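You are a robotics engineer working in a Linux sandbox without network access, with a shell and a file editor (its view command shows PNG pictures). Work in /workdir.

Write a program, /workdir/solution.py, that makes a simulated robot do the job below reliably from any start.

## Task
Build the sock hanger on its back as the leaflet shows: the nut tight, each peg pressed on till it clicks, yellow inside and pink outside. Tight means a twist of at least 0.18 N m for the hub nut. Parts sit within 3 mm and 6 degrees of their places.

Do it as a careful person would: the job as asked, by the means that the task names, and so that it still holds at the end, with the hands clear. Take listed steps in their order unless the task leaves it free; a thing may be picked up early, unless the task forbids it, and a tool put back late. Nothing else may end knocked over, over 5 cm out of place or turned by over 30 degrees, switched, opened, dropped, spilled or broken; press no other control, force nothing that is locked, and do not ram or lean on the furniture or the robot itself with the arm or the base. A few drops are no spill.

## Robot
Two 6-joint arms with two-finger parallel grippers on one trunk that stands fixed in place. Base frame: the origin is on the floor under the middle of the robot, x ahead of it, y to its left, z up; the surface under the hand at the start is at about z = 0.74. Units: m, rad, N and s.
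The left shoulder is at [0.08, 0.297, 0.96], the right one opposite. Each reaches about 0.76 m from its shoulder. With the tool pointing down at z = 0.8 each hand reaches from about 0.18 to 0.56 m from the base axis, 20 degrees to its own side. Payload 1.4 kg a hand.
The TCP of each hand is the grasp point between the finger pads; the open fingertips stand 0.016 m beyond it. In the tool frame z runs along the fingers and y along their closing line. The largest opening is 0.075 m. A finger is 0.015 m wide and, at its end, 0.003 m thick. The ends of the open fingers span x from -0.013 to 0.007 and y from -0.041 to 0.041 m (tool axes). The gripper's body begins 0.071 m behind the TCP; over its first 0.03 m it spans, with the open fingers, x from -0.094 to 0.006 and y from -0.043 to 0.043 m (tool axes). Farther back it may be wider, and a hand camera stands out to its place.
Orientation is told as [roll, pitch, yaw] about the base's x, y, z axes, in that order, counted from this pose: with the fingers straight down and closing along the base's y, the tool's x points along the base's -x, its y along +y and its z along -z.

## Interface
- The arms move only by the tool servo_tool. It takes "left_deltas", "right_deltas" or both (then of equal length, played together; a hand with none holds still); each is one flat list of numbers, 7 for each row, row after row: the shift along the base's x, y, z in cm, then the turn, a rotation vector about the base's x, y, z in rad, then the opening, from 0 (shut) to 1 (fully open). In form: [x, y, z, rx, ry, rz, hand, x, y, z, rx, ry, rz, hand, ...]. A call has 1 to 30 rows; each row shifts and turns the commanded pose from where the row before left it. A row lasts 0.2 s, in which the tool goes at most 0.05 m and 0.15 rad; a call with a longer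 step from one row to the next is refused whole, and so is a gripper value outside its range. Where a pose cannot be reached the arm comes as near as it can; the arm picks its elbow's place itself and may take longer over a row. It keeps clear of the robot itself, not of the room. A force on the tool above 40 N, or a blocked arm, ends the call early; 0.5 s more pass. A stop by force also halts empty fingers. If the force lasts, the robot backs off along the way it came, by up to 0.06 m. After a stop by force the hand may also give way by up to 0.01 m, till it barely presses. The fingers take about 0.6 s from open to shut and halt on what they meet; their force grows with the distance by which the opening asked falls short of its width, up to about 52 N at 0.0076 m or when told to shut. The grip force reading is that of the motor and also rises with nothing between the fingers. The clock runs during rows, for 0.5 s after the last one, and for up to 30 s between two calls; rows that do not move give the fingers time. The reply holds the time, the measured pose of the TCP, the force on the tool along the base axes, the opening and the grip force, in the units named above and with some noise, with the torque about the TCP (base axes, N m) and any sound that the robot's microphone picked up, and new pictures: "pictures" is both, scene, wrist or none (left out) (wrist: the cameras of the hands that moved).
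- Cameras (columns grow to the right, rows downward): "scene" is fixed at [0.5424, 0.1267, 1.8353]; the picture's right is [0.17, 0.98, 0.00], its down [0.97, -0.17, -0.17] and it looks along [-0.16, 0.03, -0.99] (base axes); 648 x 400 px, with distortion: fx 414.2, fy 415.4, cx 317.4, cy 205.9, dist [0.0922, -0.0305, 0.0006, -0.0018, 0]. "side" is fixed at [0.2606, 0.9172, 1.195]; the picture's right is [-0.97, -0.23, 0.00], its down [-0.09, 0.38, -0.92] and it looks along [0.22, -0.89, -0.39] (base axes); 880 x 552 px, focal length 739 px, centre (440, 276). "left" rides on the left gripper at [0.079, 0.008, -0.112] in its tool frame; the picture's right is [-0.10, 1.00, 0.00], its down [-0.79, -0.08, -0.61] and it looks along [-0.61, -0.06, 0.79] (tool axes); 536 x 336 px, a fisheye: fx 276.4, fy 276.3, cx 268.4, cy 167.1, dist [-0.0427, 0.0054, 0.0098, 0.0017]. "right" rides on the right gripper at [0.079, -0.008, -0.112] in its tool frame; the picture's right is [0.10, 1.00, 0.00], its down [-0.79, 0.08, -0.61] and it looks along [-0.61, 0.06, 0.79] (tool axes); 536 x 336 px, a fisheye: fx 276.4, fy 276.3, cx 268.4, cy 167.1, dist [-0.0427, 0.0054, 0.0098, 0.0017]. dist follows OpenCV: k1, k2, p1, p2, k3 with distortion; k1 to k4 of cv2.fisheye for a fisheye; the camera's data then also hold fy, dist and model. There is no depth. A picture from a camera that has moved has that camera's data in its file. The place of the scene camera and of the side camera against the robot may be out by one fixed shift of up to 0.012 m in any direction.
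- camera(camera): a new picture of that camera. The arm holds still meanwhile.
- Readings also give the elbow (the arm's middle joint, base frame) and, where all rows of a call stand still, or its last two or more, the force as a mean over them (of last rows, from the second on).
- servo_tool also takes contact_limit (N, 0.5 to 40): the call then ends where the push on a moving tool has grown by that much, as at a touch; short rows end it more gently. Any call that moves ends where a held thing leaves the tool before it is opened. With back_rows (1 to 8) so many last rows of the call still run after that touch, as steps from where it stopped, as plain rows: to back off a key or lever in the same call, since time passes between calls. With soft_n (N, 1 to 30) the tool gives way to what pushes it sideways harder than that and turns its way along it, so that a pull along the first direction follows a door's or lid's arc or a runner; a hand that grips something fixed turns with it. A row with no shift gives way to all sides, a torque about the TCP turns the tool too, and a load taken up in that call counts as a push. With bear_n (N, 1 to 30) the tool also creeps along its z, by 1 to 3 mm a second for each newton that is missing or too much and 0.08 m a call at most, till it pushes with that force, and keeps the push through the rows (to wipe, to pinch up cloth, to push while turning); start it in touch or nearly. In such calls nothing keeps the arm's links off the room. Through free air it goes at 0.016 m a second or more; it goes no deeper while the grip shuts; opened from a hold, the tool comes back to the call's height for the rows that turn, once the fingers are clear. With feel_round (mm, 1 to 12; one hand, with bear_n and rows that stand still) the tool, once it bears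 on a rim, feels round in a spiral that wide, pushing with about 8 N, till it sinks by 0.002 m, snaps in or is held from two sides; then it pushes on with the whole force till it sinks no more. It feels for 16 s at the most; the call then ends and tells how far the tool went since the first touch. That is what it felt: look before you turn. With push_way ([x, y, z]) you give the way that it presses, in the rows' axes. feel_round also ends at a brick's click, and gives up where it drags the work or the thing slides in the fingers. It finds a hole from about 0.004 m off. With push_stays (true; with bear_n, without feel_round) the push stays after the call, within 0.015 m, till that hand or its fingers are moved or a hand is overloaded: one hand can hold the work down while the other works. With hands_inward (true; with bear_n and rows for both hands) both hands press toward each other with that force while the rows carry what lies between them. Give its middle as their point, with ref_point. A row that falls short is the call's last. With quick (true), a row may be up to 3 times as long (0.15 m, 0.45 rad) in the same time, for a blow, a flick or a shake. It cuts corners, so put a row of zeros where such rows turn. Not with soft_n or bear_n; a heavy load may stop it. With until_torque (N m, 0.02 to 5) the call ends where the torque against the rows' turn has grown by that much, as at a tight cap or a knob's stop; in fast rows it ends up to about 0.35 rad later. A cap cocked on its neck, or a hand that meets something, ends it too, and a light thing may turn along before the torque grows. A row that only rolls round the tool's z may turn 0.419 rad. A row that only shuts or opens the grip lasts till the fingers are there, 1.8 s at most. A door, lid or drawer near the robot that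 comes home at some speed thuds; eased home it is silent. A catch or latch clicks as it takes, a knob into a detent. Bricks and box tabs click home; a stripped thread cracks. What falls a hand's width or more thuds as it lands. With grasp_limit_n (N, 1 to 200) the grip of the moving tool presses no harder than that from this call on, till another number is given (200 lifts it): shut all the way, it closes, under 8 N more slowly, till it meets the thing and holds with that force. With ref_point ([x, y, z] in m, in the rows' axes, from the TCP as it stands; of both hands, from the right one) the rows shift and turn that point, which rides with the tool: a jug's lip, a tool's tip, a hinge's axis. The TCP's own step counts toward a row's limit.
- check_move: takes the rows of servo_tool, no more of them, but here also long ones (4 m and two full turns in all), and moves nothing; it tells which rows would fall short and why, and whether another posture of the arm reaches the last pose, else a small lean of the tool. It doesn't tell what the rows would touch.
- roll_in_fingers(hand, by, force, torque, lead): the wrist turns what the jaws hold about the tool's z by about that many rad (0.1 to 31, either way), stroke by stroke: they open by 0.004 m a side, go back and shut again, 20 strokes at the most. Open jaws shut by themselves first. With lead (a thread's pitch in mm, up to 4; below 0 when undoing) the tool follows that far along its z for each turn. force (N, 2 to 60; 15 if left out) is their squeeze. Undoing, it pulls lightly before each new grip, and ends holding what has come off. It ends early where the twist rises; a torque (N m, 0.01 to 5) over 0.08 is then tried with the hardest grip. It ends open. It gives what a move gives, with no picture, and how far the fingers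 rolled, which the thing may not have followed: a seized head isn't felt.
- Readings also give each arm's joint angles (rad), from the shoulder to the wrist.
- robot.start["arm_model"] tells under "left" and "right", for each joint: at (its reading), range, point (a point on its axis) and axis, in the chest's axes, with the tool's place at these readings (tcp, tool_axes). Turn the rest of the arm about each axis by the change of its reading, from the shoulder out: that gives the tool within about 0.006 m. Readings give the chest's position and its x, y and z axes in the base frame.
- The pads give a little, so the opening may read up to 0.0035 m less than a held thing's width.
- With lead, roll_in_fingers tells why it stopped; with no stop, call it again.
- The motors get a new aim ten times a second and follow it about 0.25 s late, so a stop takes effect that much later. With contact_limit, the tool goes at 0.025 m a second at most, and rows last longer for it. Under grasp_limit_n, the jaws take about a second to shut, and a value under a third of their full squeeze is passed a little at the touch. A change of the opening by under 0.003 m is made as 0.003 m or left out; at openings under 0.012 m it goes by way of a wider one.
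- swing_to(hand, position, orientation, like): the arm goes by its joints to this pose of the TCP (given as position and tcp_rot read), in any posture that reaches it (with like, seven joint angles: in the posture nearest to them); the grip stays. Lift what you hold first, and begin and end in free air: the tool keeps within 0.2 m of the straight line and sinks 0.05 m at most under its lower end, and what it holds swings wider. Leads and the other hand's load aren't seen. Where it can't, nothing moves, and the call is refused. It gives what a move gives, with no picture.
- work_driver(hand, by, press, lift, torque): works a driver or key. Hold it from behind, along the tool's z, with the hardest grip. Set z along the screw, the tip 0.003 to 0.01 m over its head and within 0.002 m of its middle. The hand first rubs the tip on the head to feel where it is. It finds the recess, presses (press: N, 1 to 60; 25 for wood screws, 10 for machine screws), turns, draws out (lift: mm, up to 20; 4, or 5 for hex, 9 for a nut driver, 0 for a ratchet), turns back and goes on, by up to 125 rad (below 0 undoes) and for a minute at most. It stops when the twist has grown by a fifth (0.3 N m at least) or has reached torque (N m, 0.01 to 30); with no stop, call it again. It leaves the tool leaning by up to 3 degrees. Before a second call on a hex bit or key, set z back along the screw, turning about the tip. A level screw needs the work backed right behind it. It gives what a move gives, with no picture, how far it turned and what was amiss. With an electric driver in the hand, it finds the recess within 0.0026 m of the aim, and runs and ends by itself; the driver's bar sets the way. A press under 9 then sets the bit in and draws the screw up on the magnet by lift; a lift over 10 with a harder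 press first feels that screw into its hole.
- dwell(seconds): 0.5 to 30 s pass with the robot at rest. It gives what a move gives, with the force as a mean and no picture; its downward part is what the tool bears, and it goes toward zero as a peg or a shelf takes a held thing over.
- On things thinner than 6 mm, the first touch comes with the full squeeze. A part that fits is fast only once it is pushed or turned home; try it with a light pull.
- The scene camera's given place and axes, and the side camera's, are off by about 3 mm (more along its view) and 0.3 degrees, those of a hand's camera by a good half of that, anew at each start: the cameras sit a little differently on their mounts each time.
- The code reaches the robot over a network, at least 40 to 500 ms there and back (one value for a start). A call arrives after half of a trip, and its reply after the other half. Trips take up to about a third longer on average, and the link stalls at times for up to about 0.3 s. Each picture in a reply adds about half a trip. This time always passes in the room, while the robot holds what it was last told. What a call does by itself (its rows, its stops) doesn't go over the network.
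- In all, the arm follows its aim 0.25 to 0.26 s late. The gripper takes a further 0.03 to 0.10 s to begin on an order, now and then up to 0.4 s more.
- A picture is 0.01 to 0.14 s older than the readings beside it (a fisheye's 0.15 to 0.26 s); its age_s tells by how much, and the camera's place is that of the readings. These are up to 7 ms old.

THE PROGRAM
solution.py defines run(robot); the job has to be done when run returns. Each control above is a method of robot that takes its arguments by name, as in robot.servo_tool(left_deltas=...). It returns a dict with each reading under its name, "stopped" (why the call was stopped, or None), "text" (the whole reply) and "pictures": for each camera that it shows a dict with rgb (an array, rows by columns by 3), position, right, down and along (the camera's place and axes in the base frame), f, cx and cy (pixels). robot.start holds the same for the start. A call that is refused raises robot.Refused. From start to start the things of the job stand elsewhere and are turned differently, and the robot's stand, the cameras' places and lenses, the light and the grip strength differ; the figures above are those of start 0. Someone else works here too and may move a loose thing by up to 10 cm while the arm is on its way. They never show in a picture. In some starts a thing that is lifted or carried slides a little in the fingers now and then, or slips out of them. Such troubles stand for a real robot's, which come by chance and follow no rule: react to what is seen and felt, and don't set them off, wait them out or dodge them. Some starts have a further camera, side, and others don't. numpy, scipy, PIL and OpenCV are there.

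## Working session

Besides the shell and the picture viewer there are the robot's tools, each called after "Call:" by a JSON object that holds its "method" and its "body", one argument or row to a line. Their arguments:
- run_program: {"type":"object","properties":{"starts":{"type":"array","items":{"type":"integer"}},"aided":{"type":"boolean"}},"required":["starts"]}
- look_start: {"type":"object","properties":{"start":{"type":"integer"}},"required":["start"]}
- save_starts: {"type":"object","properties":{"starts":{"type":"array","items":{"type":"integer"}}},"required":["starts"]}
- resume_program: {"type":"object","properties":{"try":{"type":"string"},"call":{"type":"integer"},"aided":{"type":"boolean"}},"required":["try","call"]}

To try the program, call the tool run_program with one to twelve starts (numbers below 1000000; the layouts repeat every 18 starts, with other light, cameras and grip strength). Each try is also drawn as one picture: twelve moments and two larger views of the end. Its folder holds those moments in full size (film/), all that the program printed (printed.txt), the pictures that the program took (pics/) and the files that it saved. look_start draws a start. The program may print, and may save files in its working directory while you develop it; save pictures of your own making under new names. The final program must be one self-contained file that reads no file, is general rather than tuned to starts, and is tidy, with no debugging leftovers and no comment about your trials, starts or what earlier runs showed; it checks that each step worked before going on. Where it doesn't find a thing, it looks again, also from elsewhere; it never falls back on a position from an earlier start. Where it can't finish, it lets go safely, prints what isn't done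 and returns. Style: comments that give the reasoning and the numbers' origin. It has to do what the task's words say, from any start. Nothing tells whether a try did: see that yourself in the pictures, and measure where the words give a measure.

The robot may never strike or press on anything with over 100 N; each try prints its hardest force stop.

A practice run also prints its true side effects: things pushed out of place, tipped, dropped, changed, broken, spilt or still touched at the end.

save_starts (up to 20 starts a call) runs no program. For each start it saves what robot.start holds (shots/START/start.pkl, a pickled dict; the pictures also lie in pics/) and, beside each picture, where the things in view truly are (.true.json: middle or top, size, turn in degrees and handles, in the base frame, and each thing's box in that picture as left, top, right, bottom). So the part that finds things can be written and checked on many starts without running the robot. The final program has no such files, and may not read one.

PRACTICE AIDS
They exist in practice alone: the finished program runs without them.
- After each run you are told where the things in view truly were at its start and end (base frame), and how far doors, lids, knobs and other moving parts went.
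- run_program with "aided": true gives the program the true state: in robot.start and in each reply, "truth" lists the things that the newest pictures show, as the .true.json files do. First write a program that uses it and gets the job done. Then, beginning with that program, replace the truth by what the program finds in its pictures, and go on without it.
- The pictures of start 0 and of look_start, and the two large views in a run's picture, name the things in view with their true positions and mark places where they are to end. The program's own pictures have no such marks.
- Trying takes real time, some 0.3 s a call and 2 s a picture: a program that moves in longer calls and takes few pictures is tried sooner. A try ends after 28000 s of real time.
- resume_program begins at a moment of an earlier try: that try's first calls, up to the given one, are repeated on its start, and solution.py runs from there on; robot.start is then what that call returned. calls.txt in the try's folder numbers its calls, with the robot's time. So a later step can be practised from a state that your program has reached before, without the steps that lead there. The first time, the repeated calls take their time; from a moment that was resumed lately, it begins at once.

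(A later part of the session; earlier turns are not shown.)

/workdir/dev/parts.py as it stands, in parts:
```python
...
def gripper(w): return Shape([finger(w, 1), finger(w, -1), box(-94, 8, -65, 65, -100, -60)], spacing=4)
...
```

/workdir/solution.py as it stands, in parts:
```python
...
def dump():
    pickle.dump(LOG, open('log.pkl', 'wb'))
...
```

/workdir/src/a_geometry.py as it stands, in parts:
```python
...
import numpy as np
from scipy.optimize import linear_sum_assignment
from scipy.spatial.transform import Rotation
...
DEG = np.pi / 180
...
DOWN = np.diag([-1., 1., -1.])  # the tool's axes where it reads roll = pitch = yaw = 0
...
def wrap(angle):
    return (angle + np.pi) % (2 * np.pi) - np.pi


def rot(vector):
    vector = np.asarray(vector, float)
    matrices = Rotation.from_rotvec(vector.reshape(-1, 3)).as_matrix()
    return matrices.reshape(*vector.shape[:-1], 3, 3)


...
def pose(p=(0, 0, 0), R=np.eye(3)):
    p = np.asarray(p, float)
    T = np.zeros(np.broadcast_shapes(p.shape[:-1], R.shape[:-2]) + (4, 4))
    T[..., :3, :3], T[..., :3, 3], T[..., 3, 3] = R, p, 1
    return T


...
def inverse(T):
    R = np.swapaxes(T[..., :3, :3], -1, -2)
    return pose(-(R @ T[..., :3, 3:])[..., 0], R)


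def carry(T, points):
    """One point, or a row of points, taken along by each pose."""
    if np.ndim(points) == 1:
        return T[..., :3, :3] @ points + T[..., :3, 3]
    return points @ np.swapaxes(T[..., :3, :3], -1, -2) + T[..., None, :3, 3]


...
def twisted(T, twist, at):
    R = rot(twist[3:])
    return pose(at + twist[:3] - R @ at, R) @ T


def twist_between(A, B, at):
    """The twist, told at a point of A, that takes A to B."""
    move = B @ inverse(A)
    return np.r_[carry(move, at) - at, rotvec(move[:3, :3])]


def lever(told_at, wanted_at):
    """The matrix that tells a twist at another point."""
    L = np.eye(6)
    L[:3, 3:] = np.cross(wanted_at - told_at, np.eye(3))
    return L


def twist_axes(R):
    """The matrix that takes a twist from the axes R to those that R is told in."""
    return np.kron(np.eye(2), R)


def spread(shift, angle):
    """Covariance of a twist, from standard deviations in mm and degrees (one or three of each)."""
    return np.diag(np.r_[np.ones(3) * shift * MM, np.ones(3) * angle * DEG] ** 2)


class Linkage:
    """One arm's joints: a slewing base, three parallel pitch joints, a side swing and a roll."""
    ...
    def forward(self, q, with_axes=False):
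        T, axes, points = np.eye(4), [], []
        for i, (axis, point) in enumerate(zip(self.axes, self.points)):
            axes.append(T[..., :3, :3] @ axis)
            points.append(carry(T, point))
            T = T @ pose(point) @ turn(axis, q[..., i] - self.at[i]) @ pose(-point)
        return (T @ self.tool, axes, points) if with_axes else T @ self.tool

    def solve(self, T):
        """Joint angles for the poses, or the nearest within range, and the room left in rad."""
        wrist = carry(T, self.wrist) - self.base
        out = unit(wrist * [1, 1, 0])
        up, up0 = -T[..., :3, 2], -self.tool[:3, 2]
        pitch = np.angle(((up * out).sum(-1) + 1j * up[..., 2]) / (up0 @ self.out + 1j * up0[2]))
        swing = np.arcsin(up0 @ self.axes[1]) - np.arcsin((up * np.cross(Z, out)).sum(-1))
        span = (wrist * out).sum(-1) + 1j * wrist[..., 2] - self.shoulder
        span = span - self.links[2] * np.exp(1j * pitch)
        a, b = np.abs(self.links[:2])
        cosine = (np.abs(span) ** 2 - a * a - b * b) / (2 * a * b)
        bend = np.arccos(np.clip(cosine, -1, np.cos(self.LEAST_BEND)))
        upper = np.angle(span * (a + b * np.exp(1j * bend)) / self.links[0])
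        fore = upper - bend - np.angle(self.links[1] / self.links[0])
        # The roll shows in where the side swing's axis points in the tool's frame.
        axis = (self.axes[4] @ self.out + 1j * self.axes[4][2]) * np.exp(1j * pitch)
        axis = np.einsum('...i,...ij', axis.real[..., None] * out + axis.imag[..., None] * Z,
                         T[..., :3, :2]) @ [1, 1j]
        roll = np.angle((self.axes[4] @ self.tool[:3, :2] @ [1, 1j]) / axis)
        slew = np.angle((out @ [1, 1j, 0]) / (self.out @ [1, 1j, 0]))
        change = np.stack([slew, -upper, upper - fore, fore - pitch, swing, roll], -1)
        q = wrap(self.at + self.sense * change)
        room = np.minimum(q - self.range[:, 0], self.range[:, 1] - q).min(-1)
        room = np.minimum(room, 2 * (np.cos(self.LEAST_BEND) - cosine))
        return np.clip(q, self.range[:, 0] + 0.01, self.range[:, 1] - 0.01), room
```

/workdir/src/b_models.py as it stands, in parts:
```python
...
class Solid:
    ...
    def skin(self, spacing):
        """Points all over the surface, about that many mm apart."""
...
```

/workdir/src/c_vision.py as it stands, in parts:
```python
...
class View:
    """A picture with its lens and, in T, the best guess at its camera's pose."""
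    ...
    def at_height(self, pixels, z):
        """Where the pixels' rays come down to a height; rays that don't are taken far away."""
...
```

```bash
cd /workdir/src && python - <<'E'
s=open('a_geometry.py').read()
s=s.replace('''    def solve(self, T):
        """Joint angles for the poses, or the nearest within range, and the room left in rad."""''','''    def solve(self, T, offsets):
        """Joint readings for the poses, or the nearest within range, and the room left in rad."""''')
s=s.replace('''        bend = np.arccos(np.clip(cosine, -1, np.cos(self.LEAST_BEND)))''','''        straightest = np.cos(self.LEAST_BEND + offsets[2])
        bend = np.arccos(np.clip(cosine, -1, straightest))''')
s=s.replace("q = wrap(self.at + self.sense * change)","q = wrap(self.at + self.sense * change - offsets)")
s=s.replace("room = np.minimum(room, 2 * (np.cos(self.LEAST_BEND) - cosine))","room = np.minimum(room, 2 * (straightest - cosine))")
s=s.replace("from scipy.optimize","from scipy.linalg import block_diag\nfrom scipy.optimize")
open('a_geometry.py','w').write(s)
E
cat > d_state.py <<'E'


# ---------------------------------------------------------------------- what is known, and how well

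class Filter:
    """One Kalman filter over the errors of all poses. Each owner keeps its own best guess."""

    def __init__(self):
        self.P, self.owners = np.zeros((0, 0)), []

    def enrol(self, owner, covariance):
        self.P = block_diag(self.P, covariance)
        self.owners.append(owner)
        return slice(len(self.P) - len(covariance), len(self.P))

    def covariance(self, G):
        return G @ self.P @ G.T

    def correct(self, G, information, pull):
        """Takes in a measurement of G times the errors, given in information form."""
        PG = self.P @ G.T
        gain = PG @ np.linalg.inv(np.eye(len(G)) + information @ G @ PG)
        self.P = self.P - gain @ information @ PG.T
        self.P = (self.P + self.P.T) / 2
        step = gain @ pull
        for owner in self.owners:
            owner.absorb(step[owner.slot])

    def replace(self, slot, G, noise=0):
        """The errors in that slot become G times the present errors, plus fresh noise."""
        A = np.eye(len(self.P))
        A[slot] = G
        self.P = A @ self.P @ A.T
        self.P[slot, slot] += noise


class Part:
    """A part, with its pose T in the frame of its carrier: a hand, another part or the room."""

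    def __init__(self, state, kind, colour):
        self.state, self.kind, self.colour, self.solid = state, kind, colour, SOLIDS[kind]
        self.T = self.carrier = None
        self.slot = state.enrol(self, np.zeros((6, 6)))

    def __str__(self):
        return f'{self.colour} {self.kind}'

    def frame(self):
        return self.carrier.where() if self.carrier else np.eye(4)

    def where(self):
        return self.frame() @ self.T

    def middle(self):
        return carry(self.where(), self.solid.middle)

    def jacobian(self, at):
        """How the part's twist at a point follows from the filter's errors."""
        G = self.carrier.jacobian(at) if self.carrier else np.zeros((6, len(self.state.P)))
        G[:, self.slot] += lever(self.middle(), at) @ twist_axes(self.frame()[:3, :3])
        return G

    def absorb(self, step):
        if self.T is not None:
            self.T = twisted(self.T, step, carry(self.T, self.solid.middle))

    def put(self, T, covariance, carrier=None):
        """Starts afresh from this pose."""
        self.T, self.carrier = T, carrier
        self.state.replace(self.slot, 0, covariance)

    def give_to(self, carrier):
        """From now on the part moves with this carrier."""
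        T, at = self.where(), self.middle()
        G = self.jacobian(at) - (carrier.jacobian(at) if carrier else 0)
        self.carrier = carrier
        self.T = inverse(self.frame()) @ T
        self.state.replace(self.slot, twist_axes(self.frame()[:3, :3].T) @ G)

    def loosen(self, covariance, about=None):
        """The part may have moved on its carrier; the covariance is in the carrier's axes."""
        L = np.eye(6) if about is None else lever(about, carry(self.T, self.solid.middle))
        self.state.P[self.slot, self.slot] += L @ covariance @ L.T

    def tie(self, T, covariance, about):
        """Takes in that the part must lie about so on its carrier."""
        G = np.zeros((6, len(self.state.P)))
        G[:, self.slot] = lever(carry(self.T, self.solid.middle), about)
        information = np.linalg.inv(covariance)
        self.state.correct(G, information, information @ twist_between(self.T, T, about))


class Mishap(Exception):
    """A step went otherwise than planned; whoever catches it looks afresh and tries again."""


class Hand:
    """An arm: its readings, their errors as far as they are known, and its moves."""
    # The errors, in this order: the joints' zeros, the arm's stand, what these two leave
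    # unexplained in the present posture, and the camera's seat on the gripper.
    JOINTS, STAND, LOCAL, SEAT = (slice(k, k + 6) for k in range(0, 24, 6))
    LOCAL_ERROR = spread(0.8, 0.2)
    FULL_OPENING = 0.075

    def __init__(self, robot, name, state):
        self.robot, self.name, self.state = robot, name, state
        self.side = 1 if name == 'left' else -1
        self.linkage = Linkage(robot.start['arm_model'][name], robot.start['chest position'])
        self.errors = np.zeros(24)
        self.slot = state.enrol(self, block_diag(
            np.eye(6) * (2 * DEG) ** 2, spread(12, 0.5), self.LOCAL_ERROR, spread(1.8, 0.2)))
        self.q, self.opening = None, self.FULL_OPENING
        self.read(robot.start)

    def read(self, reply):
        q = np.array(reply[self.name + '_joint angles'])[Linkage.USED]
        if self.q is not None:  # the local error is forgotten over about half a radian
            kept = np.exp(-np.linalg.norm(q - self.q) / 0.5)
            local = np.arange(len(self.state.P))[self.slot][self.LOCAL]
            slot = slice(local[0], local[-1] + 1)
            self.errors[self.LOCAL] *= kept
            self.state.replace(slot, kept * np.eye(len(self.state.P))[slot],
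                               (1 - kept ** 2) * self.LOCAL_ERROR)
        R = Rotation.from_euler('xyz', reply[self.name + '_tcp_rot']).as_matrix() @ DOWN
        self.q, self.reading = q, pose(reply[self.name + '_position'], R)
        self.width = reply[self.name + '_width']
        self.force = np.array(reply.get(self.name + '_mean force',
                                        reply[self.name + '_wrist_force']))
        self._update()

    def absorb(self, step):
        self.errors += step
        self._update()

    def _update(self):
        self.stand = twisted(np.eye(4), self.errors[self.STAND], self.linkage.base)
        T, self.axes, self.points = self.linkage.forward(self.q + self.errors[self.JOINTS], True)
        T = self.stand @ T @ inverse(self.linkage.forward(self.q)) @ self.reading
        self.T = twisted(T, self.errors[self.LOCAL], T[:3, 3])

    def where(self):
        return self.T

    def camera(self, view):
        seat = twisted(np.eye(4), self.errors[self.SEAT], np.zeros(3))
        return self.T @ inverse(self.reading) @ view.given @ seat

    def jacobian(self, at, view=None):
        """How the twist of the tool, or of the view's camera, follows from the filter's errors."""
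        G = np.zeros((6, len(self.state.P)))
        own = G[:, self.slot]
        own[:, self.JOINTS] = np.c_[np.cross(self.axes, at - np.array(self.points)), self.axes].T
        own[:, self.STAND] = lever(self.linkage.base, at)
        own[:, self.LOCAL] = lever(self.T[:3, 3], at)
        if view:
            own[:, self.SEAT] = lever(view.T[:3, 3], at) @ twist_axes(view.T[:3, :3])
        return G

    def solve(self, T):
        """The joint readings that truly put the tool at these poses, and the room they leave."""
        return self.linkage.solve(inverse(self.stand) @ T, self.errors[self.JOINTS])

    def tool_at(self, q):
        return self.stand @ self.linkage.forward(q + self.errors[self.JOINTS])

    def reading_for(self, T):
        T = twisted(T, -self.errors[self.LOCAL], T[:3, 3])
        q = self.solve(T)[0]
        return T @ inverse(self.tool_at(q)) @ self.linkage.forward(q)

    def play(self, steps, rest=0, **options):
        """Sends rows of (shift, turn) and then that many still ones."""
        steps = np.vstack([np.reshape(steps, (-1, 6)), np.zeros((rest, 6))])
        rows = np.c_[steps[:, :3] * 100, steps[:, 3:],
                     np.full(len(steps), self.opening / self.FULL_OPENING)]
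        for chunk in np.array_split(rows, -(-len(rows) // 30)):
            reply = self.robot.servo_tool(**{self.name + '_deltas': chunk.ravel().tolist()},
                                          **options)
            self.read(reply)
            if reply['stopped']:
                break
        return reply

    def steps_to(self, T, pace):
        """Equal rows for the straight way to a true pose, at most that many m in each."""
        twist = twist_between(self.reading, self.reading_for(T), self.reading[:3, 3])
        rows = int(max(np.linalg.norm(twist[:3]) / pace, np.linalg.norm(twist[3:]) / 0.1)) + 1
        return np.tile(twist / rows, (rows, 1))

    def steps_along(self, q):
        """Rows along a closely sampled path of the joints, within the limits for one row."""
        steps, last, poses = [], self.reading, self.linkage.forward(q)
        for k, T in enumerate(poses):
            twist = twist_between(last, T, last[:3, 3])
            if (np.linalg.norm(twist[:3]) > 0.028 or np.linalg.norm(twist[3:]) > 0.11
                    or k == len(poses) - 1):
                steps.append(twist)
                last = T
        return np.array(steps)
E
cat > /workdir/dev/build.py <<'E'
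"""build.py [extra files...]: joins src/*.py (and dev extras) into solution.py"""
import sys, glob
files = sorted(glob.glob('/workdir/src/[a-z]_*.py')) + sys.argv[1:]
open('/workdir/solution.py', 'w').write(''.join(open(f).read() for f in files))
E
cat > /workdir/dev/rec.py <<'E'

import pickle, time, traceback
np.set_printoptions(precision=2, suppress=True, linewidth=170)
class Rec:
    """Dev: records all calls."""
    def __init__(s, robot):
        s.robot, s.start, s.Refused, s.log = robot, robot.start, robot.Refused, []
        s.log.append(('start', {}, s.pack(robot.start))); s.last = robot.start
    def pack(s, r):
        r = dict(r); r['pictures'] = {k: dict(v, rgb=cv2.imencode('.png', v['rgb'])[1].tobytes()) for k, v in r.get('pictures', {}).items()}
        return r
    def __getattr__(s, name):
        def call(**kw):
            r = getattr(s.robot, name)(**kw); s.log.append((name, kw, s.pack(r))); s.last = r; return r
        return call
    def save(s): pickle.dump(s.log, open('log.pkl', 'wb'))
E
cat > /workdir/dev/exp_survey.py <<'E'

def jline(a, b):
    return np.linspace(a, b, int(np.abs(b - a).max() / 0.012) + 2)[1:]
def tool(p, yaw, tilt): return pose(p, rot([0, 0, yaw]) @ rot([0, -tilt, 0]) @ DOWN)
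def run(robot):
    robot = Rec(robot)
    st = Filter(); H = [Hand(robot, n, st) for n in ('left', 'right')]
    try:
        for h in H:
            h.park = h.solve(tool([0.26, 0.58 * h.side, 1.0], 0.95 * h.side, 0))[0]
            r = h.play(h.steps_along(jline(h.q, h.park)))
            if r['stopped'] or np.abs(h.q - h.park).max() > 0.03: print('park', r['text'])
        r = robot.camera(camera='scene')
        v = View(r['pictures']['scene'])
        n, lab, stats, _ = cv2.connectedComponentsWithStats(np.uint8(v.colours['blue'] > 0.5))
        px = np.argwhere(lab == 1 + stats[1:, 4].argmax())[:, ::-1]
        (cx, cy), size, ang = cv2.minAreaRect(np.float32(v.at_height(px, MAT_TOP)[:, :2]))
        print('mat', cx, cy, size, ang)
        for h in H:
            for dx, dy, yaw in ((-0.07, 0.33, 0.15), (0.10, 0.33, 0.3), (0.10, 0.10, -0.55), (-0.08, 0.10, -0.1)):
                tgt = np.array([cx + dx, cy + dy * h.side, MAT_TOP]); a = 19 * DEG
                for tilt in (0, 0.15, 0.3, 0.45, -0.1):
                    T = tool([0, 0, 0], yaw * h.side, tilt)
                    T[:3, 3] = tgt - T[:3, :3] @ (np.array([0.079, 0, -0.112]) + 0.31 * np.array([-np.sin(a), 0, np.cos(a)]))
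                    q, room = h.solve(T)
                    if room > 0.05: break
                else: print('no pose', h.name, dx, dy, room)
                r = h.play(h.steps_along(jline(h.q, q)), rest=1, pictures='wrist')
                if r['stopped'] or np.abs(h.q - q).max() > 0.03: print(h.name, dx, dy, T[:3, 3], tilt, r['text'][:400])
            h.play(h.steps_along(jline(h.q, h.park)))
    finally: robot.save()
E
cd /workdir; python dev/build.py dev/rec.py dev/exp_survey.py; time python -c "
exec(open('solution.py').read())
for k,s in SOLIDS.items(): print(k,len(s.points),len(s.normals),len(s.skin(2)),len(s.skin(6)))"
```

```text
hub 2430 238 5565 582
arm 680 40 2094 251
hook 1150 166 2107 230
disc 764 84 2695 251
nut 484 60 567 66
peg 380 26 961 105
mat 732 6 56033 6439
real	0m2.130s
user	0m2.227s
sys	0m0.159s
```

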